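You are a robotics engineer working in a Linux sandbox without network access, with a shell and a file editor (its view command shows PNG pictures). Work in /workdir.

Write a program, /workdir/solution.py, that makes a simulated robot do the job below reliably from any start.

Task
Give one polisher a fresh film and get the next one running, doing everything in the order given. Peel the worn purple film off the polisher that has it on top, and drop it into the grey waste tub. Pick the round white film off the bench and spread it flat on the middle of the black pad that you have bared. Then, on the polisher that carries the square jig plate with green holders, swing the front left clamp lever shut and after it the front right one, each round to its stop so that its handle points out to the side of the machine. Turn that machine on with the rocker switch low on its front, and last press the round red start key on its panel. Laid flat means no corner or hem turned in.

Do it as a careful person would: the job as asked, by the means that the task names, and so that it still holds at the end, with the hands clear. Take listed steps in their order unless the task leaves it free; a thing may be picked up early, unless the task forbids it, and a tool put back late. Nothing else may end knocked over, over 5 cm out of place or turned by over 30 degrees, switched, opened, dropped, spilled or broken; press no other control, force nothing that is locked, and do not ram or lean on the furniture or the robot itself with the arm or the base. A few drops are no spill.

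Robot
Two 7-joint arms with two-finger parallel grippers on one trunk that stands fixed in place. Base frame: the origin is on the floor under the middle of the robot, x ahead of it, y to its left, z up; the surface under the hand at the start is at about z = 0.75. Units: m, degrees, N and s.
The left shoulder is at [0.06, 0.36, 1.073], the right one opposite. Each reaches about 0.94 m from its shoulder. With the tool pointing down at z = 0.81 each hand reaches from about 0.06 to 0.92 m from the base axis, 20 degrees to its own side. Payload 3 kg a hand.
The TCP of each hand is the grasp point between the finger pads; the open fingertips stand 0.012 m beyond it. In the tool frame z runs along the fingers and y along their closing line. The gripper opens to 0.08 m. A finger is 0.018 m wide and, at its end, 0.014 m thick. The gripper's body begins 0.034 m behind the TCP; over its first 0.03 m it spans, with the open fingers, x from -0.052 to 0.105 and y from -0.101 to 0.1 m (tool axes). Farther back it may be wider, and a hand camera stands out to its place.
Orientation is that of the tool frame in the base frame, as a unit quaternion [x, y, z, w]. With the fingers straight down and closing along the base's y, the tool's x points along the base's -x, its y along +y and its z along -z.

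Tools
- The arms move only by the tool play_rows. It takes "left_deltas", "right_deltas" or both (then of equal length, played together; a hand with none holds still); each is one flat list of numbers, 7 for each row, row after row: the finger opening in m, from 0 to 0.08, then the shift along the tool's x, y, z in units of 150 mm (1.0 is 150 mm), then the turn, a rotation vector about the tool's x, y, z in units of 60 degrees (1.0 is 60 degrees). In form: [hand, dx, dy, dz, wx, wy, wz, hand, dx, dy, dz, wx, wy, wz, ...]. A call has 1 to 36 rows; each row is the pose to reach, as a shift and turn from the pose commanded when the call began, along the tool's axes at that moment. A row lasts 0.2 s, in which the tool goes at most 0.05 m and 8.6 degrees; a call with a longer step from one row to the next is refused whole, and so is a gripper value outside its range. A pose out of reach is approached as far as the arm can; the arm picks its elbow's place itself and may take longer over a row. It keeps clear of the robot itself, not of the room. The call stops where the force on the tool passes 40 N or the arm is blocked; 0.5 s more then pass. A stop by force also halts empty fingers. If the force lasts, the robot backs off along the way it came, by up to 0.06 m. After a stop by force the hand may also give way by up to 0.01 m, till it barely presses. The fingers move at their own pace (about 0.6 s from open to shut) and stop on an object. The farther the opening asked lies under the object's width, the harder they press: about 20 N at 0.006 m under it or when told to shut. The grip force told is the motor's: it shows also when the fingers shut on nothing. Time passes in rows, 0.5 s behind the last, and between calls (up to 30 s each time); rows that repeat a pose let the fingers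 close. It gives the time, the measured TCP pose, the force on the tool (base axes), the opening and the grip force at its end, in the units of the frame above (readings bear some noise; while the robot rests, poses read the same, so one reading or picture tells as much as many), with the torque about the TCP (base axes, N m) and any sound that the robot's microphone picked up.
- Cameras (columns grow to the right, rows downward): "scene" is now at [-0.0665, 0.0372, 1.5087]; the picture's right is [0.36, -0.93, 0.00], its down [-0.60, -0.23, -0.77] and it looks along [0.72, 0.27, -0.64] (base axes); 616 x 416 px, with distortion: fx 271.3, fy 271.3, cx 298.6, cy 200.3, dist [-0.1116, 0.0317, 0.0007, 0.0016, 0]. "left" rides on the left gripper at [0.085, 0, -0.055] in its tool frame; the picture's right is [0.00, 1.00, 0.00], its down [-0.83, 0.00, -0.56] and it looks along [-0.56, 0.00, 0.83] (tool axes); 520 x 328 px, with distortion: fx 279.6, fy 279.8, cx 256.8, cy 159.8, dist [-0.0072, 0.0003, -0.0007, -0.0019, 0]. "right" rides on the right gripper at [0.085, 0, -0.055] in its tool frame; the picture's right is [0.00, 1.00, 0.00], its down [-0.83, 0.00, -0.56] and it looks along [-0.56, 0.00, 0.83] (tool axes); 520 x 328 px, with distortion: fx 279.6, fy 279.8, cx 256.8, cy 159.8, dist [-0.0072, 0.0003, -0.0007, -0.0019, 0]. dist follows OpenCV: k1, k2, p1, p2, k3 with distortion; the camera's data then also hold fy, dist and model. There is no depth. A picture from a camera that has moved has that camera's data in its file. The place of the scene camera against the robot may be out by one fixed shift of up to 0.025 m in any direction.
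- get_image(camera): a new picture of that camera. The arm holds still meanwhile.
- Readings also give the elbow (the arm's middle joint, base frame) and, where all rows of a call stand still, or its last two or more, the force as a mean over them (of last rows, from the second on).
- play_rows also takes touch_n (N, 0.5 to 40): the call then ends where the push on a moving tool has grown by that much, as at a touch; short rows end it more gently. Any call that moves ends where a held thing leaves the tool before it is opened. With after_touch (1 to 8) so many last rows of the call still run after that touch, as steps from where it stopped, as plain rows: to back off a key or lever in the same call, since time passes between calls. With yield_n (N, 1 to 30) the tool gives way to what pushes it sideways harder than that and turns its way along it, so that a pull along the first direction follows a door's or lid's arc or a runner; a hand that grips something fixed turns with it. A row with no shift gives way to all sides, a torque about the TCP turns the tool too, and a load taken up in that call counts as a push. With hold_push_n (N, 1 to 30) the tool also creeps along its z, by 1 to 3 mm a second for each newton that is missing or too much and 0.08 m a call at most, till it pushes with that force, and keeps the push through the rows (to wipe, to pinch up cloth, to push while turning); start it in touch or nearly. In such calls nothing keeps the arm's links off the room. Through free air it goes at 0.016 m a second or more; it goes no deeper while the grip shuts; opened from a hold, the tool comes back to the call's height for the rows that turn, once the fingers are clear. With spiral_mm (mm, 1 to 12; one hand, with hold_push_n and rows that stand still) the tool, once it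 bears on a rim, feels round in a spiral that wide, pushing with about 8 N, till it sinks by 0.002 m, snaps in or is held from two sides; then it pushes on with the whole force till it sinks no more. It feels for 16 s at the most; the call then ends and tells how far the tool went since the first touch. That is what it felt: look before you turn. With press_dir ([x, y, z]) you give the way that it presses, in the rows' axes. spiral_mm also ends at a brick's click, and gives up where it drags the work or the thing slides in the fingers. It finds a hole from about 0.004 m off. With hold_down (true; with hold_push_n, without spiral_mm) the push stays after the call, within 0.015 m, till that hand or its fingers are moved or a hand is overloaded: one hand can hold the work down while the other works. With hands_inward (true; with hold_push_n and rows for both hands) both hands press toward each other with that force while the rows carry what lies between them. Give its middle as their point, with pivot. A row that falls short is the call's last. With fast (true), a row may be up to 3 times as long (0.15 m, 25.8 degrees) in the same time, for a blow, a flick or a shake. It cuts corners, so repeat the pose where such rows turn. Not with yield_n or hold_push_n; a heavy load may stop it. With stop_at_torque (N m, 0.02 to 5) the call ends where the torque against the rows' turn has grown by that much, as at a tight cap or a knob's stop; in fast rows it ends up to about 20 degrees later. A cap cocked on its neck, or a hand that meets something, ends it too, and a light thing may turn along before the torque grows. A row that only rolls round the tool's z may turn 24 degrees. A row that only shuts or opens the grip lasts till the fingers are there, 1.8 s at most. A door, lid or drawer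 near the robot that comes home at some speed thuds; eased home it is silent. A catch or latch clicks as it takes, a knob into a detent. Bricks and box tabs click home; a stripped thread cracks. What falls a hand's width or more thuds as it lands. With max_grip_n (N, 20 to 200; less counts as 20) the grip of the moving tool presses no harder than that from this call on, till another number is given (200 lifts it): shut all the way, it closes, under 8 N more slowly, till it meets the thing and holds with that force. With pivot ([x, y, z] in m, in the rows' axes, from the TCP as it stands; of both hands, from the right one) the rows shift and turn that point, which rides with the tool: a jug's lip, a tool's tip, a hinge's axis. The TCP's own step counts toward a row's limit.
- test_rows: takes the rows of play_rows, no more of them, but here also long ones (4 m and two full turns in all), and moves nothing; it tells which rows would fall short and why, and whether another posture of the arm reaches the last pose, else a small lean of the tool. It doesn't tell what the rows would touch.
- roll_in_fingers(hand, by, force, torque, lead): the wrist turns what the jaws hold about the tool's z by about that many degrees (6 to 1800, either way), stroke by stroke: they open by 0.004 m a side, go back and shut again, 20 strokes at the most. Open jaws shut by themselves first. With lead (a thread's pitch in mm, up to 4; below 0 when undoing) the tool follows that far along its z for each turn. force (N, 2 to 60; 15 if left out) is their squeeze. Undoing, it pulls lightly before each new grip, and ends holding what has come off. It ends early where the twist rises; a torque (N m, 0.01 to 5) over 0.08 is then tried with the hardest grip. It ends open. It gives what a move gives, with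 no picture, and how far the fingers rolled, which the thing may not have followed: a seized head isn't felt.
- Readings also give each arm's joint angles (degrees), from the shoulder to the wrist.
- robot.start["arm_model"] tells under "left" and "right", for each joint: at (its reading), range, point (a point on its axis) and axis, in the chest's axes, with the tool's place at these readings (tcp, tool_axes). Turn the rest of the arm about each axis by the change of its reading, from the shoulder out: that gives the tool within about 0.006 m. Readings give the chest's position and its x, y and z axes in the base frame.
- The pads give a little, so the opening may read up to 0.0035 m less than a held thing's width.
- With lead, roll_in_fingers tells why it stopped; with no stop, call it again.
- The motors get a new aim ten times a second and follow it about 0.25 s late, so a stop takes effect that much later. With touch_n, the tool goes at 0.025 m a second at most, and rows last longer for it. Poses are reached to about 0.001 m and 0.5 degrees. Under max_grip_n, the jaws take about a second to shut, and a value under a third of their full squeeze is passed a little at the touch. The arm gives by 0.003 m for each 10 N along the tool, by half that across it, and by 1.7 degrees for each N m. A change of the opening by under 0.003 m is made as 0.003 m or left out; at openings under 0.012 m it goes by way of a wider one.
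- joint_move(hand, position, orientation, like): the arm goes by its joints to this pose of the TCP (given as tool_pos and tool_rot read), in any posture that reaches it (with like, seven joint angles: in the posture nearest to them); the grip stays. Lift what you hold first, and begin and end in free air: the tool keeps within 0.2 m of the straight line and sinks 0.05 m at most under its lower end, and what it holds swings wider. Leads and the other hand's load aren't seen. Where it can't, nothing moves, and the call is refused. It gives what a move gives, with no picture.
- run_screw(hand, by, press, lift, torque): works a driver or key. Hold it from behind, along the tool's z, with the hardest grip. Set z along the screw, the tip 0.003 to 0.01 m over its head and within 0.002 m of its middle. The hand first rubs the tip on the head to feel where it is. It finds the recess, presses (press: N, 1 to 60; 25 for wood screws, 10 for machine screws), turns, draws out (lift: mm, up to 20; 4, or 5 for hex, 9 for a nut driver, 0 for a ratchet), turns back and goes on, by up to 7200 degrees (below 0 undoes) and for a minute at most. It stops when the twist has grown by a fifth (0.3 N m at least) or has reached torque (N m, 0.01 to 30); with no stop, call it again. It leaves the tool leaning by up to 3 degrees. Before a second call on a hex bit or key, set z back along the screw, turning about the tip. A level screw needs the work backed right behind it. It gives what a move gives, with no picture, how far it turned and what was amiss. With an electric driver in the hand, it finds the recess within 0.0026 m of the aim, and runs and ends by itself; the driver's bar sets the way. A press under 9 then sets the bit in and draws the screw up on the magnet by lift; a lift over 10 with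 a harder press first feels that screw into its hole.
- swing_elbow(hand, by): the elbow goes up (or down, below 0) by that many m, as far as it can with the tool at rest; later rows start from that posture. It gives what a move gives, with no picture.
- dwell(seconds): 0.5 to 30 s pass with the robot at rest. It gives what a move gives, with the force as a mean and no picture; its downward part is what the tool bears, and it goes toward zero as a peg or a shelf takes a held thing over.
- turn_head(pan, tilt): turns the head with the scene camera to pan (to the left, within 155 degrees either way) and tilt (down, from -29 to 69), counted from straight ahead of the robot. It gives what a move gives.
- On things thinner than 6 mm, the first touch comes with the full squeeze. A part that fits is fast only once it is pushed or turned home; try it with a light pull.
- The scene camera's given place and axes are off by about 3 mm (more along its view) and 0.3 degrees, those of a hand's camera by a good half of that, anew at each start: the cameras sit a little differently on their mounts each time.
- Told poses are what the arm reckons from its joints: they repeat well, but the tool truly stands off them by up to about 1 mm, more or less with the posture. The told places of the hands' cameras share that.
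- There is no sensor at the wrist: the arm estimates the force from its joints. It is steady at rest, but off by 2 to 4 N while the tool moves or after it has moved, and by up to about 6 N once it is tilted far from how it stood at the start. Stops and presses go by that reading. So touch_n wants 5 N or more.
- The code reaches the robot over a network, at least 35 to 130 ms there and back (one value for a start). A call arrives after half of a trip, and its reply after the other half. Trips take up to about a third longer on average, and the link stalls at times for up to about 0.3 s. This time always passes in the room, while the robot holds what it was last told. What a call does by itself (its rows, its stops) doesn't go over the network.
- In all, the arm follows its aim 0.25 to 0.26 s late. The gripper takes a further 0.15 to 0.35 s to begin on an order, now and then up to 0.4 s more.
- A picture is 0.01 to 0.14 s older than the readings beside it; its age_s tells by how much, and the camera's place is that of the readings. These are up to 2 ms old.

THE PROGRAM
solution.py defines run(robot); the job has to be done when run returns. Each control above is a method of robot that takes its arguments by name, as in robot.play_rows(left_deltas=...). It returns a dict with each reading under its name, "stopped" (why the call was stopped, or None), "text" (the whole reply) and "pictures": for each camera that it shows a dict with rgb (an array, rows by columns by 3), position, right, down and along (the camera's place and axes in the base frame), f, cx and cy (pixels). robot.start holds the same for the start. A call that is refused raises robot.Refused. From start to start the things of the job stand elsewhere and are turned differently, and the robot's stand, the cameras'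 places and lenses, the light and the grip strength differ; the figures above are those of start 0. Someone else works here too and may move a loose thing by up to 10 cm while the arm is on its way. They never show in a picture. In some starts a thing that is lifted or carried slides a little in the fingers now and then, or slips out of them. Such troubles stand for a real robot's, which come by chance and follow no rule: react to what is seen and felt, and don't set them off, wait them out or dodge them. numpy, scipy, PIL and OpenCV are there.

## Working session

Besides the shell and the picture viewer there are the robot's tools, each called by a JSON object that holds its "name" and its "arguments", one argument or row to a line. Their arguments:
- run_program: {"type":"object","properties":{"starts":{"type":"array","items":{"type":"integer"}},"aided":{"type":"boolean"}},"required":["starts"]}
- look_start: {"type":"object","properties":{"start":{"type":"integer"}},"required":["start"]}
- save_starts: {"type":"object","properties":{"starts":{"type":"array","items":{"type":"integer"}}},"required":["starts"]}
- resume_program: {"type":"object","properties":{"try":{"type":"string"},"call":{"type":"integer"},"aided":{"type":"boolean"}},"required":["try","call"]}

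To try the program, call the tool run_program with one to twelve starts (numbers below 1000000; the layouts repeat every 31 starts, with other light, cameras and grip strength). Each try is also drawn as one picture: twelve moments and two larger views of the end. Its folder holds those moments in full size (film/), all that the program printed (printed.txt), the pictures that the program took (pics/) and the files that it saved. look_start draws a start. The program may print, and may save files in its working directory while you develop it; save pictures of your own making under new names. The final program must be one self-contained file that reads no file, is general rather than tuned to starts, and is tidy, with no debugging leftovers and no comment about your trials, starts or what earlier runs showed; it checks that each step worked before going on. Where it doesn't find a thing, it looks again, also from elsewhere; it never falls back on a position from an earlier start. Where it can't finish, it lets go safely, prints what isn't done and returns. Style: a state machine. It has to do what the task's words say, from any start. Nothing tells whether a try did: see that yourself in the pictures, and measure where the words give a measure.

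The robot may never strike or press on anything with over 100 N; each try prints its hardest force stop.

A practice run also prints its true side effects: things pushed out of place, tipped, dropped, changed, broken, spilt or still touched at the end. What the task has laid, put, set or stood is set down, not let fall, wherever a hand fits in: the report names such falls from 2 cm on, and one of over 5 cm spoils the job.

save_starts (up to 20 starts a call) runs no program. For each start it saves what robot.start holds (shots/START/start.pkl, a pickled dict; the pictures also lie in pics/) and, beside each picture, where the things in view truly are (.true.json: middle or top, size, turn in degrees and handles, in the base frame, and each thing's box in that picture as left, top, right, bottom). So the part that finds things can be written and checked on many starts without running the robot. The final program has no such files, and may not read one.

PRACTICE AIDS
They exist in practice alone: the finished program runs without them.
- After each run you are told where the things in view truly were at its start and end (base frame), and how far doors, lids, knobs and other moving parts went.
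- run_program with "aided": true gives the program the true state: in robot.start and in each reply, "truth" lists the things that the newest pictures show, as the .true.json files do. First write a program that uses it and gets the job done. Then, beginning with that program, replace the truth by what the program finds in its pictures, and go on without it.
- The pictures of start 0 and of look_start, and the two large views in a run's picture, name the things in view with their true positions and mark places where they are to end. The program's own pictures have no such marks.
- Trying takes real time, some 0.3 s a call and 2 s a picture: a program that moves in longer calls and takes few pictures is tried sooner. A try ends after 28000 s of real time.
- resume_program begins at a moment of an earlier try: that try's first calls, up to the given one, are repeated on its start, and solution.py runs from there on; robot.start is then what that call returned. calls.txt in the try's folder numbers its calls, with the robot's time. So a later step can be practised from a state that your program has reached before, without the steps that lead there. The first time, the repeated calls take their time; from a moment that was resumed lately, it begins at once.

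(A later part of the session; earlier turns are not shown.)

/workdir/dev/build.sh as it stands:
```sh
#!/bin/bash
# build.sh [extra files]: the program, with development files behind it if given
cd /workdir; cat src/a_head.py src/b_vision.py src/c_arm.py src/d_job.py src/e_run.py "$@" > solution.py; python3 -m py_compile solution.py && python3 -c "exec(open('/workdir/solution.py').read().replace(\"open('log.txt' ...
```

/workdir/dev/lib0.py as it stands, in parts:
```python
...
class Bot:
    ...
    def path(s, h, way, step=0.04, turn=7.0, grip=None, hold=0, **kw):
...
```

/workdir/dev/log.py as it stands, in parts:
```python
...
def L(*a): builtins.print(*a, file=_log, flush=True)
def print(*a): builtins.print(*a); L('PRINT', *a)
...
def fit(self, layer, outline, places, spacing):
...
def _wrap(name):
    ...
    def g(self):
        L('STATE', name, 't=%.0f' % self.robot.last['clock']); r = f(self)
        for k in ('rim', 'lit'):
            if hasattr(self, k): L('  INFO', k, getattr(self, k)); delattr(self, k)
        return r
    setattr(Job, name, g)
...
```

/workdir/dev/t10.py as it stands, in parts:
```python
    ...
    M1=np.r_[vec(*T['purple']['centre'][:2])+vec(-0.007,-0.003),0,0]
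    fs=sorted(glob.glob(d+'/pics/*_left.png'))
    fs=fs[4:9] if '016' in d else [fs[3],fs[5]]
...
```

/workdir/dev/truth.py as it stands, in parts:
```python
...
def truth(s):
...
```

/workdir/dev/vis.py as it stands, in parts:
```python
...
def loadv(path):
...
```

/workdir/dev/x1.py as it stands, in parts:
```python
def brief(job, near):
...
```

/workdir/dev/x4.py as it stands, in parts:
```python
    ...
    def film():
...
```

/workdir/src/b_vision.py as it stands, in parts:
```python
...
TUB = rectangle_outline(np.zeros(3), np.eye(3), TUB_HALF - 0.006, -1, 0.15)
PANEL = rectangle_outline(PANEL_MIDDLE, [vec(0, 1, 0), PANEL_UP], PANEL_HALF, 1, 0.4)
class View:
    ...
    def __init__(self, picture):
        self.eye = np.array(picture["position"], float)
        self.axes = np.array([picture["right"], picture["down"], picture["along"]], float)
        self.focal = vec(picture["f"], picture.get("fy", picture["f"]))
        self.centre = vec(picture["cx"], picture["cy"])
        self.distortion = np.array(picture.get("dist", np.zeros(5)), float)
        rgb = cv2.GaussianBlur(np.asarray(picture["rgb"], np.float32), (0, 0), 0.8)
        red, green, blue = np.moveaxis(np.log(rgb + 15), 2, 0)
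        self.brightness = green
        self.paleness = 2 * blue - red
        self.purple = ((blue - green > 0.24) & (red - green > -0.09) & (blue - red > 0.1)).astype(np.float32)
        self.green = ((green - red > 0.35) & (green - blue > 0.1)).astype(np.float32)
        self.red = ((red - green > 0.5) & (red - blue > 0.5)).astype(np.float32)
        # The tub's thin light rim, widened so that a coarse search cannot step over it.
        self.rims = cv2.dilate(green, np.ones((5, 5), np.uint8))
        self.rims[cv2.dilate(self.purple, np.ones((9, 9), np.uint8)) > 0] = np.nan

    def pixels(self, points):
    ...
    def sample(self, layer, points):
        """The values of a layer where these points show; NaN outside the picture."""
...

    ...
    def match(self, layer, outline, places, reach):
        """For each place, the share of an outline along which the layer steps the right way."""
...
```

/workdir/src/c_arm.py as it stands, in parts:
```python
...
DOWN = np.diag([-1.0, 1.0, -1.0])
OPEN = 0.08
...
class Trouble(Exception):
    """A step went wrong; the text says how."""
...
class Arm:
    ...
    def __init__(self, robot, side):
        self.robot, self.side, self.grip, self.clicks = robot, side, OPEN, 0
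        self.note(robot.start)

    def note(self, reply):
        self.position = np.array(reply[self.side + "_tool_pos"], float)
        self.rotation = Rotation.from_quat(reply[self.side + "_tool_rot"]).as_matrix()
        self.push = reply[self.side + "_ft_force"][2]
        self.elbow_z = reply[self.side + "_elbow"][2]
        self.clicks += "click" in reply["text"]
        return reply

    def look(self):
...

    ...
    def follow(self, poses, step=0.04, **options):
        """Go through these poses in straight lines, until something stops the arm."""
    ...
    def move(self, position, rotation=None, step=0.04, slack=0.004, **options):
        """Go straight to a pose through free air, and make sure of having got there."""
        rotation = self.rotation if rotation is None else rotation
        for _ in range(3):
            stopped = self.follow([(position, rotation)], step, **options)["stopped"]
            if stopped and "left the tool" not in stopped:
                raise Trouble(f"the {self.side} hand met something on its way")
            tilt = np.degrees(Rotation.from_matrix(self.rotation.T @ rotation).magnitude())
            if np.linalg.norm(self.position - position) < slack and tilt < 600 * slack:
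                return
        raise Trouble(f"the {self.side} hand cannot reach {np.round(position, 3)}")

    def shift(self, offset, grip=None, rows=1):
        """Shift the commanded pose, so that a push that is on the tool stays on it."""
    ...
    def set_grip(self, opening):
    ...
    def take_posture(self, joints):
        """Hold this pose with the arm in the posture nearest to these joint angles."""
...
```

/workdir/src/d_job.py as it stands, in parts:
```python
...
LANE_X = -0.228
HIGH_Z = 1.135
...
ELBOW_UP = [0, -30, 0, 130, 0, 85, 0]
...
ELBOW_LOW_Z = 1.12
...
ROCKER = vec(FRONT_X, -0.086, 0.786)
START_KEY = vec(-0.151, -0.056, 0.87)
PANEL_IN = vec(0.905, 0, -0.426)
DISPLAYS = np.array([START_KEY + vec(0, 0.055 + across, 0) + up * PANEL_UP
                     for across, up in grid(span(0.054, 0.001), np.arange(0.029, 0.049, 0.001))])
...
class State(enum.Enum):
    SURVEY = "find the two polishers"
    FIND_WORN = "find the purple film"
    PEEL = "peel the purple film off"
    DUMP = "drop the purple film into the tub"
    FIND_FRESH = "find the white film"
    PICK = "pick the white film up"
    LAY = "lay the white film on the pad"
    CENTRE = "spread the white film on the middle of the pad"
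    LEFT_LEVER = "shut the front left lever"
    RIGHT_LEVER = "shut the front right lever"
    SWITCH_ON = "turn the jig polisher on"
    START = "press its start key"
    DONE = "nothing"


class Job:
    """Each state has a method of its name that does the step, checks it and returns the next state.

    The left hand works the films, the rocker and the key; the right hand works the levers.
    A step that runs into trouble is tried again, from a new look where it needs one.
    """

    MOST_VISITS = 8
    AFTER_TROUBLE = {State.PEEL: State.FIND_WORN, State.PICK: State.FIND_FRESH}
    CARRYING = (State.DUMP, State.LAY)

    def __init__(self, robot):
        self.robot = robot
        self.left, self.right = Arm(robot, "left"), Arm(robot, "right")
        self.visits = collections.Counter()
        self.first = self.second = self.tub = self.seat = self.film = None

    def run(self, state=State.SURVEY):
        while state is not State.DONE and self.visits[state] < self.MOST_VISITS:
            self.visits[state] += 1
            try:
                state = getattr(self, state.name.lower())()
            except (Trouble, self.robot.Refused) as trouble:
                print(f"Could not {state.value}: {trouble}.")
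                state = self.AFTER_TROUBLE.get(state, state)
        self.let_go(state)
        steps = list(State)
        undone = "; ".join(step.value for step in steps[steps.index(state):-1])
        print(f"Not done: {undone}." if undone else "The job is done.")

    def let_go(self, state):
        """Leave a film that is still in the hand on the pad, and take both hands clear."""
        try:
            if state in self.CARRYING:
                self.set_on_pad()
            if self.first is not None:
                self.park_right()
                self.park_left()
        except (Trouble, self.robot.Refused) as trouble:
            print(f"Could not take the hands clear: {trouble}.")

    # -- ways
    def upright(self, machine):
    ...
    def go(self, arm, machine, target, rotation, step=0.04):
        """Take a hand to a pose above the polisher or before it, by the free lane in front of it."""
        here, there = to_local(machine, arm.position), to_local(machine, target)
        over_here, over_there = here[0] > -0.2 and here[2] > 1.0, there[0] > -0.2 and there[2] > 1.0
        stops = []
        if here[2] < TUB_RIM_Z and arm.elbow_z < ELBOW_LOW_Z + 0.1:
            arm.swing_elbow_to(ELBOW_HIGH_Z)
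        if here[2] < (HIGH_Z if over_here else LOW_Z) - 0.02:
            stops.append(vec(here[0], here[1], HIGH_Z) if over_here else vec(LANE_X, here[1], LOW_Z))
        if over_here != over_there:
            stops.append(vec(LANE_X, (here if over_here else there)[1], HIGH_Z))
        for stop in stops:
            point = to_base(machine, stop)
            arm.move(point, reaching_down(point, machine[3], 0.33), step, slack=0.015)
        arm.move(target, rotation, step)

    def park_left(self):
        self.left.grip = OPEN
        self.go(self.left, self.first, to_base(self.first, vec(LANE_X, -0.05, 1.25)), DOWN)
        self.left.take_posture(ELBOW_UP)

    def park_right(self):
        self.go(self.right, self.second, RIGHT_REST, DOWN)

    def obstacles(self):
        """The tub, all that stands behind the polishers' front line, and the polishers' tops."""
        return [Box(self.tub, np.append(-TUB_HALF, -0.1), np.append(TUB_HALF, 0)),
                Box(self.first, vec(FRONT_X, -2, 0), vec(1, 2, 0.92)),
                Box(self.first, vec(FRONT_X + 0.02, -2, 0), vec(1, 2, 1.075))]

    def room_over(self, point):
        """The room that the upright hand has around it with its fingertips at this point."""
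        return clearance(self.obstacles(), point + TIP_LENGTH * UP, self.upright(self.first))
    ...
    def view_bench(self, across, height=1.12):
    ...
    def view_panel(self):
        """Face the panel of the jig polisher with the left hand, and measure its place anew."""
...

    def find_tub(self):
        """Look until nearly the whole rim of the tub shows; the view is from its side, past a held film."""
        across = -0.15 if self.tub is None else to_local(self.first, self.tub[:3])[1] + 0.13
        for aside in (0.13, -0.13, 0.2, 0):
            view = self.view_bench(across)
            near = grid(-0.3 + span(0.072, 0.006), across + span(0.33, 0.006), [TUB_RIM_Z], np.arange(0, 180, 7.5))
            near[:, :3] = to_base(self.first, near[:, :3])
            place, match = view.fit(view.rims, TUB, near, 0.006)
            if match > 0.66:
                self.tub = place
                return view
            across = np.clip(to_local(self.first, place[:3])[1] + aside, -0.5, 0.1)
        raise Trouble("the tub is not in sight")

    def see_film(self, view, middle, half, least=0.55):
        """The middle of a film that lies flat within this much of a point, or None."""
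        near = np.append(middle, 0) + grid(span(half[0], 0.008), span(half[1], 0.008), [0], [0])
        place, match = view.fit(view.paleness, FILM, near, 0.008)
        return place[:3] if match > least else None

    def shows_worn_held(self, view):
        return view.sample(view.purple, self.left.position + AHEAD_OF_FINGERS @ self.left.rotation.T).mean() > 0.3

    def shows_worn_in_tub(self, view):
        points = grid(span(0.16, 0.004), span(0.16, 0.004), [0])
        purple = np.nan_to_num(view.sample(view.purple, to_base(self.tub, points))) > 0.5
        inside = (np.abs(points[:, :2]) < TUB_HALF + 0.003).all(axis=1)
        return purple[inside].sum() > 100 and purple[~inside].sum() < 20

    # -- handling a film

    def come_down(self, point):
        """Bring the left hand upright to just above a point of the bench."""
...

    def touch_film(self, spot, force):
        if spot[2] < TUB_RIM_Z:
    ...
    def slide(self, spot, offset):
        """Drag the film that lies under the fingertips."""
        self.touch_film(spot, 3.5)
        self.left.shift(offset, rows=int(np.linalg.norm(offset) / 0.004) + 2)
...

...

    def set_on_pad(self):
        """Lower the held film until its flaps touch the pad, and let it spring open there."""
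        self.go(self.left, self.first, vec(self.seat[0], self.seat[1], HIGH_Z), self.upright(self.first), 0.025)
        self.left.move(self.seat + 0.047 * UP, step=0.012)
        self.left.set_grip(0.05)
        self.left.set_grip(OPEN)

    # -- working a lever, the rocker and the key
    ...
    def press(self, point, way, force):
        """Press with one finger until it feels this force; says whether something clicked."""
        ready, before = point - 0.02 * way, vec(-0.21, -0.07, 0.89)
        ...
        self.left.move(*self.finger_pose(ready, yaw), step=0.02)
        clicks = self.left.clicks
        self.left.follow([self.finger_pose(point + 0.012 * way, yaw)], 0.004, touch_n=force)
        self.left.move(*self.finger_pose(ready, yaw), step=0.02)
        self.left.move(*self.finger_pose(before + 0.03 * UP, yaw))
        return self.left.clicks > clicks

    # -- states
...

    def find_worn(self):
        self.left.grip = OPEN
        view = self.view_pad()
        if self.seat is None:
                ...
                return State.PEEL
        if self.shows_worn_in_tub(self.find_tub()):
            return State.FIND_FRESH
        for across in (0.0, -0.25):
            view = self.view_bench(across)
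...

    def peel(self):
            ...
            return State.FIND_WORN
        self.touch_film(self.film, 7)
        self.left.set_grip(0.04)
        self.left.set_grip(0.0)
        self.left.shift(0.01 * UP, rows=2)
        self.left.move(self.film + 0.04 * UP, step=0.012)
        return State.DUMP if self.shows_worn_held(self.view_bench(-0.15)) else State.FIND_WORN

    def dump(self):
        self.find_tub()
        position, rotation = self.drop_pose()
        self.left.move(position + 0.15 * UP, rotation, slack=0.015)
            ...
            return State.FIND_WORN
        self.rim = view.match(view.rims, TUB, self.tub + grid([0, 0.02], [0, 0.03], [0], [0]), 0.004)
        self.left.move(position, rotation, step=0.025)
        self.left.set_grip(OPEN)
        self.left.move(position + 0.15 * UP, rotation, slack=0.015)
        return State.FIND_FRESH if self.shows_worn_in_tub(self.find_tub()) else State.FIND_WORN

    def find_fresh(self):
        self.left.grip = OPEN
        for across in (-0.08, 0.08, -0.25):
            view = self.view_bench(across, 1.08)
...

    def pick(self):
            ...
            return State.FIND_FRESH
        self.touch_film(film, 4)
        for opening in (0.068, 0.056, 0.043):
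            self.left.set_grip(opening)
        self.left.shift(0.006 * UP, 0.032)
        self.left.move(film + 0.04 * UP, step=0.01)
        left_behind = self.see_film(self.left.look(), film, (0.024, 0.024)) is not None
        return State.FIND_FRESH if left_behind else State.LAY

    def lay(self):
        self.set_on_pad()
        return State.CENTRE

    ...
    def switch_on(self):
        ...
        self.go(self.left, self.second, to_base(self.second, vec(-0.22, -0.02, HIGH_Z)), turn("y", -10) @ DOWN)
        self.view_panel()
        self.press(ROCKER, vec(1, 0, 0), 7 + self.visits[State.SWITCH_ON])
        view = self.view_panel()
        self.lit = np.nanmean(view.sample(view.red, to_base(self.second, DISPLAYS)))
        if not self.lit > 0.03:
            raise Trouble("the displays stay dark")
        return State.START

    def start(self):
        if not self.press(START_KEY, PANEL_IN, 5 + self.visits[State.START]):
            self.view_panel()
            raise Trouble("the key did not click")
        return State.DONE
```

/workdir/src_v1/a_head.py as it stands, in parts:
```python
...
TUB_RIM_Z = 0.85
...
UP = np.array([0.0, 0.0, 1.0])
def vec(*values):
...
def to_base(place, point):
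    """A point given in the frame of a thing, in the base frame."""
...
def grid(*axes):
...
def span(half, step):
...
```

```bash
cd /workdir && cp -r src src_v2 && cat dev/vis.py dev/mont.py dev/t26.py && ls runs/027_start22 runs/027_start22/pics | head -60 && head -5 runs/027_start22/calls.txt && ls -d runs/02[0-7]* runs/01[5-9]*
```

```text
import sys, json, pickle, time
sys.path.insert(0,'/workdir/dev')
exec(open('/workdir/src/a_head.py').read()+open('/workdir/src/b_vision.py').read())
from truth import truth
def loadv(path):
    path=path.replace('.png','')
    d=json.load(open(path+'.json')); d['rgb']=cv2.imread(path+'.png')[...,::-1].copy(); v=View(d); v.rgb=d['rgb']; return v
def draw(v,outline,place,col=(0,255,0),im=None):
    im=np.ascontiguousarray(v.rgb[...,::-1]) if im is None else im
    for u in v.pixels(to_base(place,outline.points)):
        if np.isfinite(u).all() and np.abs(u).max()<3000: cv2.circle(im,(int(round(u[0])),int(round(u[1]))),1,col,-1)
    return im
np.set_printoptions(precision=4,suppress=True,linewidth=200)
import sys, cv2, numpy as np
def mont(files,out,cols=3,scale=1.0,labels=None):
    ims=[cv2.imread(f) if isinstance(f,str) else f for f in files]
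    ims=[cv2.resize(i,None,fx=scale,fy=scale,interpolation=cv2.INTER_CUBIC if scale>1 else cv2.INTER_AREA) for i in ims]
    h=max(i.shape[0] for i in ims); w=max(i.shape[1] for i in ims)
    rows=(len(ims)+cols-1)//cols
    M=np.zeros((rows*h,cols*w,3),np.uint8)
    for k,i in enumerate(ims):
        r,c=divmod(k,cols); M[r*h:r*h+i.shape[0],c*w:c*w+i.shape[1]]=i
        lab=labels[k] if labels else (files[k][-28:] if isinstance(files[k],str) else str(k))
        cv2.putText(M,lab,(c*w+3,r*h+14),cv2.FONT_HERSHEY_SIMPLEX,0.45,(0,255,255),1)
    cv2.imwrite(out,M)
if __name__=='__main__':
    mont(sys.argv[4:],sys.argv[1],int(sys.argv[2]),float(sys.argv[3]))
import sys; sys.path.insert(0,'dev')
from t24 import *
print(np.degrees(A.lim).round(0).tolist())
from scipy.optimize import least_squares
def solve(p,R,ez,q0):
    def f(q):
        a,B,J,P=A.fk(q); return np.r_[a-p,0.3*Rot.from_matrix(R@B.T).as_rotvec(),0.05*(P[3][2]-ez)]
    r=least_squares(f,q0); return r.x, np.linalg.norm(r.fun[:6])
for tgt in [(0.29,0.45),(0.29,0.35),(0.34,0.4),(0.39,0.4),(0.44,0.35)]:
  print(tgt)
  for ez in (1.1,1.17):
    for lean in (0,8,15):
        q=np.radians([60,-85,-100,160,-90,80,40]); s=''
        for z in (0.9,0.83,0.8,0.78,0.763):
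            q,e=solve(np.array([*tgt,z]),turn('y',lean)@DOWN,ez,q)
            s+=' %3.0f%s'%(np.degrees(q[3]),'!' if e>1e-3 else ' ')
        print('  ez',ez,'lean',lean,'q4',s,np.degrees(q).round(0),'m %.1f k %.1f'%meff(q),A.fk(q)[3][3])
runs/027_start22:
calls.txt
film
film.png
log.txt
pics
printed.txt
solution.py

runs/027_start22/pics:
000_left.json
000_left.png
000_right.json
000_right.png
000_scene.json
000_scene.png
005_left.json
005_left.png
008_left.json
008_left.png
022_left.json
022_left.png
024_left.json
024_left.png
027_left.json
027_left.png
033_left.json
033_left.png
036_left.json
036_left.png
040_left.json
040_left.png
052_left.json
052_left.png
064_left.json
064_left.png
074_left.json
074_left.png
082_right.json
082_right.png
104_left.json
104_left.png
112_left.json
112_left.png
120_left.json
120_left.png
123_left.json
123_left.png
127_left.json
127_left.png
1 3.4 s play_rows
2 5.1 s play_rows
3 6.1 s play_rows
4 6.1 s get_image
5 7.3 s play_rows
runs/015_start0
runs/015_start13
runs/015_start22
runs/015_start5
runs/016_start22
runs/016_start5
runs/017_start13
runs/017_start22
runs/017_start5
runs/018_start12
runs/018_start22
runs/018_start5
runs/018_start7
runs/019_start2
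runs/019_start22
runs/019_start30
runs/020_start22
runs/020_start6
runs/021_start6
runs/022_start6
runs/023_start22
runs/023_start5
runs/024_start2
runs/024_start22
runs/024_start5
runs/025_start2
runs/025_start22
runs/026_start12
runs/027_start2
runs/027_start22
runs/027_start5
runs/027_start6
```

```bash
cd /workdir && cat dev/truth.py && cat > dev/t30.py <<'EOF'
import sys,glob,re; sys.path.insert(0,'/workdir/dev')
from vis import *
import os
for d in sorted(glob.glob('/workdir/runs/0[12]*')):
    if not os.path.exists(d+'/log.txt'): continue
    log=open(d+'/log.txt').read()
    m=re.search(r'FIT TUB \[\s*([^\]]+)\] match',log)
    if not m or 'STATE dump' not in log: continue
    tub=np.array(m.group(1).split(),float)
    for f in sorted(glob.glob(d+'/pics/*_left.png'))[1:]:
        v=loadv(f)
        px=v.pixels(tub[:3][None])[0]
        if not (np.isfinite(px).all() and 0<px[0]<520 and -50<px[1]<380): continue
        if v.eye[2]<0.95 or abs(v.eye[1]-tub[1])>0.3 or v.axes[2][2]>-0.75: continue
        plain=cv2.dilate(v.brightness,np.ones((5,5),np.uint8))
        near=tub+grid(span(0.1,0.006),span(0.1,0.006),[0],span(15,7.5))
        s=''
        for lay in (v.rims,plain):
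            p,mm=v.fit(lay,TUB,near,0.006); s+=' | %.2f off %4.1f at %.2f'%(mm,np.linalg.norm(p[:2]-tub[:2])*1e3,v.match(lay,TUB,tub[None],0.004)[0])
        print(f[14:],'eye',(v.eye-tub[:3]).round(2),'purple %5d'%v.purple.sum(),s)
EOF
python3 dev/t30.py
```

```text
import json, glob, numpy as np
def truth(s):
    T={}
    for c in ('scene','left','right'):
        d=json.load(open(f'/workdir/shots/{s}/pics/000_{c}.true.json'))
        for t in (d if isinstance(d,list) else d['things']):
            n=t['name']
            if n=='polishing film': n='purple' if t['centre'][2]>0.9 else 'white'
            T.setdefault(n,t)
    return T
if __name__=='__main__':
    import pickle
    for s in range(31):
        T=truth(s); st=pickle.load(open(f'/workdir/shots/{s}/start.pkl','rb'))
        p=np.array(T['purple']['centre']); w=np.array(T['white']['centre']) if 'white' in T else p*np.nan; t=T.get('waste water tub')
        print(s,'seat',p[:2],'white-seat',(w-p)[:2].round(3),'tub-seat',(np.array(t['centre'])-p)[:2].round(3),'yaw',t['yaw'],'tub',t['centre'][:2],'L',np.round(st['left_tool_pos'],2),'R',np.round(st['right_tool_pos'],2),st['head pan, tilt'])
016_start22/pics/005_left.png eye [-0.09  0.23  0.35] purple   498  | 0.43 off 117.3 at -0.01 | 0.40 off 117.3 at -0.01
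016_start22/pics/025_left.png eye [-0.08 -0.05  0.35] purple 24461  | 0.33 off 100.1 at -0.02 | 0.40 off 100.1 at 0.33
016_start22/pics/027_left.png eye [-0.08  0.07  0.35] purple 24447  | 0.47 off 118.5 at -0.01 | 0.47 off 118.6 at 0.01
016_start22/pics/030_left.png eye [-0.08 -0.17  0.35] purple 24126  | 0.45 off 99.2 at -0.10 | 0.45 off 99.4 at -0.07
016_start22/pics/032_left.png eye [-0.08  0.23  0.35] purple 19846  | 0.41 off 101.4 at -0.00 | 0.46 off 110.6 at -0.00
016_start22/pics/053_left.png eye [-0.08 -0.05  0.35] purple 55929  | 0.18 off 105.1 at 0.00 | 0.28 off 31.9 at 0.05
016_start22/pics/055_left.png eye [-0.08  0.07  0.35] purple 56144  | 0.33 off 118.4 at -0.01 | 0.33 off 118.2 at 0.03
016_start22/pics/058_left.png eye [-0.08 -0.17  0.35] purple 56568  | 0.52 off 143.2 at -0.11 | 0.52 off 143.2 at 0.00
016_start22/pics/060_left.png eye [-0.08  0.23  0.35] purple 55941  | 0.40 off 96.8 at 0.02 | 0.40 off 96.8 at 0.02
016_start22/pics/082_left.png eye [-0.08 -0.05  0.35] purple 85841  | 0.16 off 134.7 at 0.00 | 0.28 off 104.3 at 0.00
016_start22/pics/084_left.png eye [-0.08  0.07  0.35] purple 82213  | 0.38 off 118.7 at 0.01 | 0.40 off 118.6 at 0.00
016_start22/pics/087_left.png eye [-0.08 -0.17  0.35] purple 89279  | 0.24 off 109.0 at 0.02 | 0.28 off 124.9 at 0.08
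016_start22/pics/089_left.png eye [-0.08  0.23  0.35] purple 95026  | 0.40 off 96.8 at 0.01 | 0.43 off 115.7 at 0.01
016_start5/pics/026_left.png eye [0.01 0.06 0.35] purple 18335  | 0.39 off 15.3 at 0.34 | 0.50 off 11.4 at 0.24
016_start5/pics/028_left.png eye [0.01 0.18 0.35] purple 18643  | 0.63 off 17.2 at 0.44 | 0.63 off 17.3 at 0.44
016_start5/pics/031_left.png eye [ 0.01 -0.    0.35] purple 19010  | 0.45 off 12.0 at 0.35 | 0.47 off 32.9 at 0.46
016_start5/pics/033_left.png eye [0.01 0.12 0.35] purple 19006  | 0.55 off 18.9 at 0.42 | 0.58 off 19.1 at 0.45
016_start5/pics/036_left.png eye [ 0.01 -0.12  0.35] purple 18667  | 0.50 off 31.0 at 0.16 | 0.54 off 31.2 at 0.17
017_start13/pics/005_left.png eye [-0.03  0.18  0.35] purple   352  | 0.66 off  0.7 at 0.66 | 0.66 off  0.7 at 0.66
017_start13/pics/056_left.png eye [-0.01  0.02  0.35] purple 16388  | 0.90 off  0.0 at 0.90 | 0.98 off  0.1 at 0.98
017_start13/pics/059_left.png eye [-0.08 -0.    0.22] purple 16131  | 0.41 off 20.5 at 0.35 | 0.56 off 13.2 at 0.40
017_start13/pics/065_left.png eye [-0.01  0.13  0.35] purple  5032  | 0.78 off  0.7 at 0.78 | 0.85 off  0.7 at 0.85
017_start13/pics/067_left.png eye [-0.01  0.09  0.31] purple  6276  | 0.83 off  0.8 at 0.83 | 0.85 off  0.7 at 0.85
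017_start13/pics/082_left.png eye [-0.01  0.09  0.31] purple  6304  | 0.83 off  1.0 at 0.83 | 0.84 off  0.7 at 0.84
017_start22/pics/005_left.png eye [-0.01  0.28  0.35] purple   588  | 0.40 off 49.7 at 0.36 | 0.40 off 49.7 at 0.36
017_start22/pics/025_left.png eye [0.   0.14 0.35] purple 13039  | 0.87 off  0.0 at 0.87 | 0.88 off  0.2 at 0.88
017_start22/pics/028_left.png eye [-0.05 -0.07  0.29] purple 11720  | 0.73 off  1.2 at 0.76 | 0.80 off  1.2 at 0.81
017_start22/pics/034_left.png eye [0.   0.13 0.35] purple  5516  | 0.77 off  0.8 at 0.82 | 0.98 off  0.7 at 0.98
017_start22/pics/037_left.png eye [0.   0.21 0.31] purple  6449  | 0.57 off 28.6 at 0.45 | 0.65 off 28.8 at 0.54
017_start22/pics/051_left.png eye [0.   0.21 0.31] purple  6965  | 0.47 off 28.4 at 0.39 | 0.62 off 28.4 at 0.57
017_start22/pics/067_left.png eye [0.   0.21 0.31] purple  6892  | 0.49 off 30.4 at 0.40 | 0.61 off 29.5 at 0.50
017_start22/pics/081_left.png eye [0.   0.21 0.31] purple  6993  | 0.50 off 28.5 at 0.35 | 0.62 off 28.8 at 0.54
017_start22/pics/093_left.png eye [0.   0.21 0.31] purple  6901  | 0.51 off 28.5 at 0.37 | 0.63 off 28.5 at 0.55
017_start22/pics/108_left.png eye [0.   0.21 0.31] purple  6795  | 0.50 off 29.2 at 0.39 | 0.62 off 29.1 at 0.52
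017_start5/pics/026_left.png eye [0.01 0.21 0.35] purple 14987  | 0.90 off  0.0 at 0.90 | 0.90 off  0.0 at 0.90
017_start5/pics/029_left.png eye [-0.09  0.    0.22] purple 14361  | 0.40 off  6.9 at 0.20 | 0.52 off  3.4 at 0.32
017_start5/pics/035_left.png eye [0.   0.13 0.35] purple  5689  | 0.76 off  0.6 at 0.76 | 0.90 off  0.7 at 0.89
017_start5/pics/070_left.png eye [0.01 0.28 0.31] purple  3828  | 0.52 off 53.0 at 0.22 | 0.55 off 51.1 at 0.29
017_start5/pics/129_left.png eye [0.01 0.28 0.31] purple  3802  | 0.53 off 53.0 at 0.25 | 0.54 off 52.7 at 0.29
017_start5/pics/142_left.png eye [0.01 0.28 0.31] purple  3828  | 0.54 off 53.1 at 0.17 | 0.56 off 53.2 at 0.27
020_start22/pics/005_left.png eye [-0.01  0.28  0.35] purple   583  | 0.39 off 42.7 at 0.36 | 0.39 off 42.7 at 0.36
020_start22/pics/032_left.png eye [0.   0.13 0.35] purple 15221  | 0.84 off  0.1 at 0.84 | 0.94 off  0.1 at 0.94
020_start22/pics/035_left.png eye [-0.04 -0.07  0.29] purple 15726  | 0.73 off  1.1 at 0.73 | 0.80 off  1.1 at 0.80
020_start22/pics/041_left.png eye [0.   0.13 0.35] purple  5143  | 0.76 off  0.5 at 0.76 | 0.91 off  0.4 at 0.90
020_start22/pics/044_left.png eye [0.   0.2  0.31] purple  5702  | 0.61 off 28.2 at 0.45 | 0.68 off 28.2 at 0.66
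020_start22/pics/067_left.png eye [0.   0.21 0.31] purple  6445  | 0.52 off 29.0 at 0.37 | 0.66 off 29.0 at 0.66
020_start22/pics/090_left.png eye [-0.    0.21  0.31] purple  6306  | 0.56 off 28.8 at 0.42 | 0.66 off  1.3 at 0.67
020_start22/pics/112_left.png eye [0.   0.21 0.31] purple  6349  | 0.52 off 27.7 at 0.37 | 0.64 off  0.7 at 0.64
020_start6/pics/033_left.png eye [0.02 0.24 0.35] purple   107  | 0.53 off  0.7 at 0.52 | 0.53 off  0.7 at 0.52
020_start6/pics/035_left.png eye [0.02 0.13 0.35] purple     2  | 0.91 off 50.6 at 0.26 | 0.91 off 50.6 at 0.26
020_start6/pics/038_left.png eye [-0.05  0.01  0.21] purple     0  | 0.81 off 47.8 at 0.11 | 0.81 off 47.8 at 0.11
020_start6/pics/066_left.png eye [0.02 0.08 0.35] purple   154  | 0.94 off 50.3 at 0.32 | 0.94 off 50.3 at 0.32
020_start6/pics/069_left.png eye [-0.05  0.01  0.21] purple     0  | 0.80 off 48.0 at 0.10 | 0.80 off 48.0 at 0.10
020_start6/pics/097_left.png eye [0.02 0.08 0.35] purple   148  | 0.94 off 50.0 at 0.32 | 0.94 off 50.0 at 0.32
020_start6/pics/100_left.png eye [-0.05  0.01  0.21] purple     0  | 0.81 off 48.0 at 0.10 | 0.81 off 48.0 at 0.10
020_start6/pics/126_left.png eye [0.02 0.08 0.35] purple   155  | 0.95 off 50.4 at 0.33 | 0.95 off 50.4 at 0.33
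020_start6/pics/128_left.png eye [-0.05  0.01  0.22] purple     0  | 0.80 off 47.7 at 0.10 | 0.80 off 47.7 at 0.10
020_start6/pics/154_left.png eye [0.02 0.08 0.35] purple   147  | 0.94 off 50.3 at 0.33 | 0.94 off 50.3 at 0.33
020_start6/pics/157_left.png eye [-0.05  0.01  0.22] purple     0  | 0.81 off 47.9 at 0.11 | 0.81 off 47.9 at 0.11
020_start6/pics/184_left.png eye [0.02 0.08 0.35] purple   153  | 0.94 off 50.4 at 0.33 | 0.94 off 50.4 at 0.33
020_start6/pics/186_left.png eye [-0.05  0.01  0.21] purple     0  | 0.80 off 47.8 at 0.10 | 0.80 off 47.8 at 0.10
020_start6/pics/212_left.png eye [0.02 0.08 0.35] purple   163  | 0.95 off 50.3 at 0.34 | 0.95 off 50.3 at 0.34
020_start6/pics/214_left.png eye [-0.05  0.01  0.21] purple     0  | 0.80 off 47.7 at 0.10 | 0.80 off 47.7 at 0.10
020_start6/pics/240_left.png eye [0.02 0.08 0.35] purple   150  | 0.95 off 50.5 at 0.32 | 0.95 off 50.5 at 0.32
020_start6/pics/242_left.png eye [-0.05  0.01  0.21] purple     0  | 0.80 off 48.0 at 0.11 | 0.80 off 48.0 at 0.11
027_start2/pics/023_left.png eye [0.01 0.19 0.35] purple    20  | 0.92 off  0.3 at 0.92 | 0.92 off  0.3 at 0.92
027_start2/pics/056_left.png eye [0.01 0.19 0.35] purple 35443  | 0.92 off  0.2 at 0.92 | 0.92 off  0.2 at 0.92
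027_start2/pics/058_left.png eye [0.01 0.19 0.35] purple 35582  | 0.92 off  0.0 at 0.92 | 0.92 off  0.0 at 0.92
027_start2/pics/061_left.png eye [-0.05 -0.07  0.22] purple 13934  | 0.55 off  2.8 at 0.50 | 0.59 off  2.7 at 0.61
027_start2/pics/067_left.png eye [0.01 0.13 0.35] purple  5087  | 0.75 off  0.2 at 0.75 | 0.79 off  0.3 at 0.79
027_start2/pics/070_left.png eye [0.01 0.26 0.31] purple  4102  | 0.59 off 41.8 at 0.34 | 0.59 off 41.9 at 0.45
027_start22/pics/005_left.png eye [-0.01  0.28  0.35] purple   589  | 0.40 off 49.5 at 0.34 | 0.40 off 49.5 at 0.34
027_start22/pics/022_left.png eye [0.   0.14 0.35] purple 23184  | 0.78 off  0.1 at 0.78 | 0.77 off  0.3 at 0.77
027_start22/pics/024_left.png eye [0.   0.14 0.35] purple 23594  | 0.75 off  0.1 at 0.75 | 0.78 off  0.2 at 0.79
027_start22/pics/027_left.png eye [-0.04 -0.07  0.29] purple 21718  | 0.56 off  0.5 at 0.56 | 0.59 off  0.8 at 0.59
027_start22/pics/033_left.png eye [0.   0.13 0.35] purple  5541  | 0.67 off  0.5 at 0.67 | 0.93 off  0.7 at 0.93
027_start22/pics/036_left.png eye [-0.    0.21  0.31] purple  5638  | 0.59 off 28.3 at 0.45 | 0.65 off 28.5 at 0.63
027_start5/pics/024_left.png eye [0.01 0.21 0.35] purple 15994  | 0.88 off  0.1 at 0.88 | 0.88 off  0.1 at 0.88
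027_start5/pics/026_left.png eye [0.01 0.21 0.35] purple 16005  | 0.88 off  0.1 at 0.88 | 0.88 off  0.1 at 0.88
027_start5/pics/029_left.png eye [-0.09 -0.    0.22] purple 15458  | 0.42 off  3.3 at 0.26 | 0.46 off 79.9 at 0.27
027_start5/pics/035_left.png eye [0.01 0.13 0.35] purple  5954  | 0.61 off  0.8 at 0.61 | 0.84 off  0.9 at 0.83
027_start5/pics/037_left.png eye [0.01 0.13 0.35] purple  5851  | 0.69 off  0.9 at 0.64 | 0.85 off  0.9 at 0.83
027_start6/pics/023_left.png eye [0.02 0.23 0.35] purple 27436  | 0.53 off 11.4 at 0.51 | 0.53 off 11.4 at 0.51
027_start6/pics/025_left.png eye [0.02 0.23 0.35] purple 27443  | 0.53 off 15.8 at 0.50 | 0.53 off 15.8 at 0.50
027_start6/pics/028_left.png eye [0.02 0.13 0.35] purple 27320  | 0.86 off 60.9 at 0.20 | 0.88 off 60.7 at 0.25
027_start6/pics/030_left.png eye [-0.05 -0.    0.21] purple 22171  | 0.36 off 57.9 at 0.16 | 0.50 off 58.2 at 0.16
027_start6/pics/037_left.png eye [0.02 0.07 0.35] purple  6256  | 0.61 off 60.7 at 0.16 | 0.95 off 60.5 at 0.20
027_start6/pics/039_left.png eye [0.02 0.07 0.35] purple  6238  | 0.59 off 60.7 at 0.16 | 0.94 off 60.5 at 0.19
027_start6/pics/042_left.png eye [ 0.02 -0.12  0.35] purple  6040  | 0.82 off 58.3 at 0.25 | 0.99 off 58.3 at 0.30
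```

```bash
cd /workdir && python3 - <<'EOF'
import re
def sub(path, pairs):
    s=open(path).read()
    for a,b in pairs:
        assert s.count(a)==1,(path,a,s.count(a))
        s=s.replace(a,b)
    open(path,'w').write(s)

sub('src/b_vision.py',[
("""        self.rims[cv2.dilate(self.purple, np.ones((9, 9), np.uint8)) > 0] = np.nan
""",""),
])

sub('src/c_arm.py',[
("self.robot, self.side, self.grip, self.clicks = robot, side, OPEN, 0","self.robot, self.side, self.grip, self.clicked = robot, side, OPEN, False"),
("""self.clicks += "click" in reply["text"]""","""self.clicked |= "click" in reply["text"]"""),
('''        """Go straight to a pose through free air, and make sure of having got there."""
        rotation = self.rotation if rotation is None else rotation
        for _ in range(3):
            stopped = self.follow([(position, rotation)], step, **options)["stopped"]
            if stopped and "left the tool" not in stopped:
                raise Trouble(f"the {self.side} hand met something on its way")
''','''        """Go straight to a pose and make sure of having got there; after a stop, go on by feel."""
        rotation = self.rotation if rotation is None else rotation
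        for _ in range(4):
            stopped = self.follow([(position, rotation)], step, **options)["stopped"]
            if stopped and "left the tool" not in stopped:
                if "touch_n" in options:
                    raise Trouble(f"the {self.side} hand met something on its way")
                options["touch_n"] = 15
'''),
])

sub('src/d_job.py',[
('''    DUMP = "drop the purple film into the tub"
''','''    FIND_TUB = "find the tub"
    DUMP = "drop the purple film into the tub"
'''),
('''    AFTER_TROUBLE = {State.PEEL: State.FIND_WORN, State.PICK: State.FIND_FRESH}
    CARRYING = (State.DUMP, State.LAY)
''','''    AFTER_TROUBLE = {State.PEEL: State.FIND_WORN, State.DUMP: State.FIND_TUB, State.PICK: State.FIND_FRESH}
'''),
('''        self.first = self.second = self.tub = self.seat = self.film = None
''','''        self.first = self.second = self.tub = self.seat = self.film = None
        self.holding = False
'''),
("        self.let_go(state)\n","        self.let_go()\n"),
('''    def let_go(self, state):
        """Leave a film that is still in the hand on the pad, and take both hands clear."""
        try:
            if state in self.CARRYING:
                self.set_on_pad()
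''','''    def let_go(self):
        """Leave a film that is still in the hand on the pad, and take both hands clear."""
        try:
            self.empty_hand()
'''),
("        if here[2] < TUB_RIM_Z and arm.elbow_z < ELBOW_LOW_Z + 0.1:","        if here[2] < TUB_RIM_Z:"),
('''        self.left.grip = OPEN
        self.go(self.left, self.first, to_base(self.first, vec(LANE_X, -0.05, 1.25)), DOWN)
        self.left.take_posture(ELBOW_UP)
''','''        self.go(self.left, self.first, to_base(self.first, vec(LANE_X, -0.05, 1.25)), DOWN)
'''),
('''    def find_tub(self):
        """Look until nearly the whole rim of the tub shows; the view is from its side, past a held film."""
''','''    def view_tub(self):
        """Look until nearly the whole rim of the tub shows; the view is from its side, past a held film."""
'''),
('''    def see_film(self, view''','''    def shows_tub_moved(self, view):
        place, _ = view.fit(view.rims, TUB, self.tub + grid(span(0.1, 0.006), span(0.1, 0.006), [0], [0]), 0.006)
        return np.linalg.norm((place - self.tub)[:2]) > 0.02

    def see_film(self, view'''),
('''    # -- handling a film
''','''    def displays_are_lit(self):
        view = self.view_panel()
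        return np.nan_to_num(view.sample(view.red, to_base(self.second, DISPLAYS))).mean() > 0.03

    # -- handling a film
'''),
("        self.touch_film(spot, 3.5)","        self.touch_film(spot, 2.5)"),
('''    def set_on_pad(self):
        """Lower the held film until its flaps touch the pad, and let it spring open there."""
        self.go(self.left, self.first, vec(self.seat[0], self.seat[1], HIGH_Z), self.upright(self.first), 0.025)
        self.left.move(self.seat + 0.047 * UP, step=0.012)
        self.left.set_grip(0.05)
        self.left.set_grip(OPEN)
''','''    def open_hand(self):
        self.left.set_grip(0.057)
        self.left.set_grip(OPEN)
        self.holding = False

    def empty_hand(self):
        """Lower a film that may be in the hand until its flaps touch the pad, and let it spring open there."""
        if self.holding:
            self.go(self.left, self.first, vec(*self.seat[:2], HIGH_Z), self.upright(self.first), 0.025)
            self.left.move(self.seat + 0.038 * UP, step=0.012)
            self.open_hand()
        self.left.grip = OPEN
'''),
('''        """Press with one finger until it feels this force; says whether something clicked."""''','''        """Press with one finger until it feels this force, and draw back."""'''),
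('''        clicks = self.left.clicks
''',''),
('''        return self.left.clicks > clicks
''',''),
('''    def find_worn(self):
        self.left.grip = OPEN
''','''    def find_worn(self):
        self.empty_hand()
'''),
("        if self.shows_worn_in_tub(self.find_tub()):\n            return State.FIND_FRESH\n","        if self.shows_worn_in_tub(self.view_tub()):\n            return State.FIND_FRESH\n"),
('''        self.touch_film(self.film, 7)
        self.left.set_grip(0.04)
        self.left.set_grip(0.0)
        self.left.shift(0.01 * UP, rows=2)
        self.left.move(self.film + 0.04 * UP, step=0.012)
        return State.DUMP if self.shows_worn_held(self.view_bench(-0.15)) else State.FIND_WORN

    def dump(self):
        self.find_tub()
        position''','''        self.touch_film(self.film, 9)
        self.holding = True
        self.left.set_grip(0.04)
        self.left.set_grip(0.0)
        self.left.shift(0.035 * UP, rows=5)
        return State.FIND_TUB

    def find_tub(self):
        return State.DUMP if self.shows_worn_held(self.view_tub()) else State.FIND_WORN

    def dump(self):
        position'''),
('''        self.rim = view.match(view.rims, TUB, self.tub + grid([0, 0.02], [0, 0.03], [0], [0]), 0.004)
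        self.left.move(position, rotation, step=0.025)
        self.left.set_grip(OPEN)
''','''        if self.visits[State.DUMP] < 3 and self.shows_tub_moved(view):
            return State.FIND_TUB
        self.left.move(position, rotation, step=0.025)
        self.open_hand()
'''),
("self.shows_worn_in_tub(self.find_tub()) else","self.shows_worn_in_tub(self.view_tub()) else"),
('''    def find_fresh(self):
        self.left.grip = OPEN
''','''    def find_fresh(self):
        self.empty_hand()
'''),
('''        self.touch_film(film, 4)
        for opening in (0.068, 0.056, 0.043):
            self.left.set_grip(opening)
        self.left.shift(0.006 * UP, 0.032)
        self.left.move(film + 0.04 * UP, step=0.01)
        left_behind = self.see_film(self.left.look(), film, (0.024, 0.024)) is not None
        return State.FIND_FRESH if left_behind else State.LAY

    def lay(self):
        self.set_on_pad()
''','''        self.touch_film(film, 1.8 + 0.3 * self.visits[State.PICK])
        self.holding = True
        self.left.set_grip(0.068)
        self.left.set_grip(0.054)
        self.left.shift(0.006 * UP, 0.038)
        self.left.shift(0.022 * UP, rows=3)
        if self.see_film(self.left.look(), film, (0.024, 0.024)) is None:
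            return State.LAY
        self.open_hand()
        return State.FIND_FRESH

    def lay(self):
        self.empty_hand()
'''),
('''        self.park_left()
        return State.LEFT_LEVER
''','''        self.park_left()
        self.left.take_posture(ELBOW_UP)
        return State.LEFT_LEVER
'''),
('''        self.view_panel()
        self.press(ROCKER, vec(1, 0, 0), 7 + self.visits[State.SWITCH_ON])
        view = self.view_panel()
        self.lit = np.nanmean(view.sample(view.red, to_base(self.second, DISPLAYS)))
        if not self.lit > 0.03:
            raise Trouble("the displays stay dark")
        return State.START

    def start(self):
        if not self.press(START_KEY, PANEL_IN, 5 + self.visits[State.START]):
            self.view_panel()
''','''        self.left.grip = OPEN
        if not self.displays_are_lit():
            self.press(ROCKER, vec(1, 0, 0), 7 + self.visits[State.SWITCH_ON])
            if not self.displays_are_lit():
                raise Trouble("the displays stay dark")
        self.left.clicked = False
        return State.START

    def start(self):
        """The key clicks as it takes, and is not pressed again after that."""
        if not self.left.clicked:
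            self.press(START_KEY, PANEL_IN, 5 + self.visits[State.START])
        if not self.left.clicked:
            self.view_panel()
'''),
])
EOF
grep -n "red\b" src/*.py | head; cat > dev/t31.py <<'EOF'
import sys,glob,re,os; sys.path.insert(0,'/workdir/dev')
from vis import *
exec(open('/workdir/src/c_arm.py').read()+open('/workdir/src/d_job.py').read())
for d in sorted(glob.glob('/workdir/runs/0[12]*')):
    if not os.path.exists(d+'/log.txt'): continue
    log=open(d+'/log.txt').read()
    if 'STATE switch_on' not in log: continue
    m=re.search(r'FIT PANEL \[\s*([^\]]+)\] match',log[log.find('STATE switch_on'):])
    if not m: continue
    p=np.array(m.group(1).split(),float); s=''
    for f in sorted(glob.glob(d+'/pics/*_left.png'))[1:]:
        v=loadv(f)
        if abs(v.eye[1]-p[1])>0.08 or v.eye[2]>1.12: continue
        q,mm=v.fit(v.brightness,PANEL,p+grid(span(0.015, 0.005), span(0.015, 0.005), [0], [0]), 0.005)
        s+=' %s m%.2f lit %.3f |'%(f[-12:-9],mm,np.nan_to_num(v.sample(v.red,to_base(q,DISPLAYS))).mean())
    print(d[14:],s)
EOF
python3 dev/t31.py
```

```text
src/a_head.py:3:The job is a state machine (class Job). Every place is measured in the pictures of the
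src/b_vision.py:36:        red, green, blue = np.moveaxis(np.log(rgb + 15), 2, 0)
src/b_vision.py:38:        self.paleness = 2 * blue - red
src/b_vision.py:39:        self.purple = ((blue - green > 0.24) & (red - green > -0.09) & (blue - red > 0.1)).astype(np.float32)
src/b_vision.py:40:        self.green = ((green - red > 0.35) & (green - blue > 0.1)).astype(np.float32)
src/b_vision.py:41:        self.red = ((red - green > 0.5) & (red - blue > 0.5)).astype(np.float32)
src/d_job.py:193:        return np.nan_to_num(view.sample(view.red, to_base(self.second, DISPLAYS))).mean() > 0.03
027_start2  136 m1.00 lit 0.000 | 144 m1.00 lit 0.339 | 152 m1.00 lit 0.330 | 155 m1.00 lit 0.344 | 158 m1.00 lit 0.324 |
027_start22  104 m1.00 lit 0.000 | 112 m1.00 lit 0.306 | 120 m1.00 lit 0.306 | 123 m1.00 lit 0.300 | 127 m1.00 lit 0.308 |
027_start5  106 m0.99 lit 0.000 | 115 m0.99 lit 0.274 | 123 m0.99 lit 0.276 | 126 m0.99 lit 0.273 | 129 m0.99 lit 0.274 |
027_start6  113 m1.00 lit 0.000 | 121 m1.00 lit 0.334 | 129 m1.00 lit 0.331 | 133 m1.00 lit 0.336 | 136 m1.00 lit 0.333 |
```

```bash
cd /workdir && sed -i 's/DISPLAYS))).mean() > 0.03/DISPLAYS))).mean() > 0.1/' src/d_job.py && python3 - <<'EOF'
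s=open('/workdir/dev/log.py').read()
s=s.replace("""        for k in ('rim', 'lit'):
            if hasattr(self, k): L('  INFO', k, getattr(self, k)); delattr(self, k)
""","")
open('/workdir/dev/log.py','w').write(s)
EOF
cat > dev/brief.sh <<'EOF'
#!/bin/bash
# brief.sh RUN: states, troubles and the last film readings of each try of a run
for d in $(ls -d /workdir/runs/$1_start* | sort -V); do
  echo "== $(basename $d): $(grep '^STATE' $d/log.txt | awk '{printf "%s ", $2}' | sed 's/survey find_worn /s /; s/left_lever right_lever switch_on start/LRSK/') $(grep '^STATE' $d/log.txt | tail -1 | awk '{print $3}')"
  grep '^PRINT\|passed its\|blocked' $d/log.txt | grep -v 'The job is done' | cut -c1-170
  sed -n '/STATE centre/,/STATE left_lever/p' $d/log.txt | grep -o 'film \[.*' | sed -n '1p;$p' | tr '\n' ' '; echo
done
EOF
chmod +x dev/brief.sh; dev/build.sh dev/log.py
```

```text
built
```

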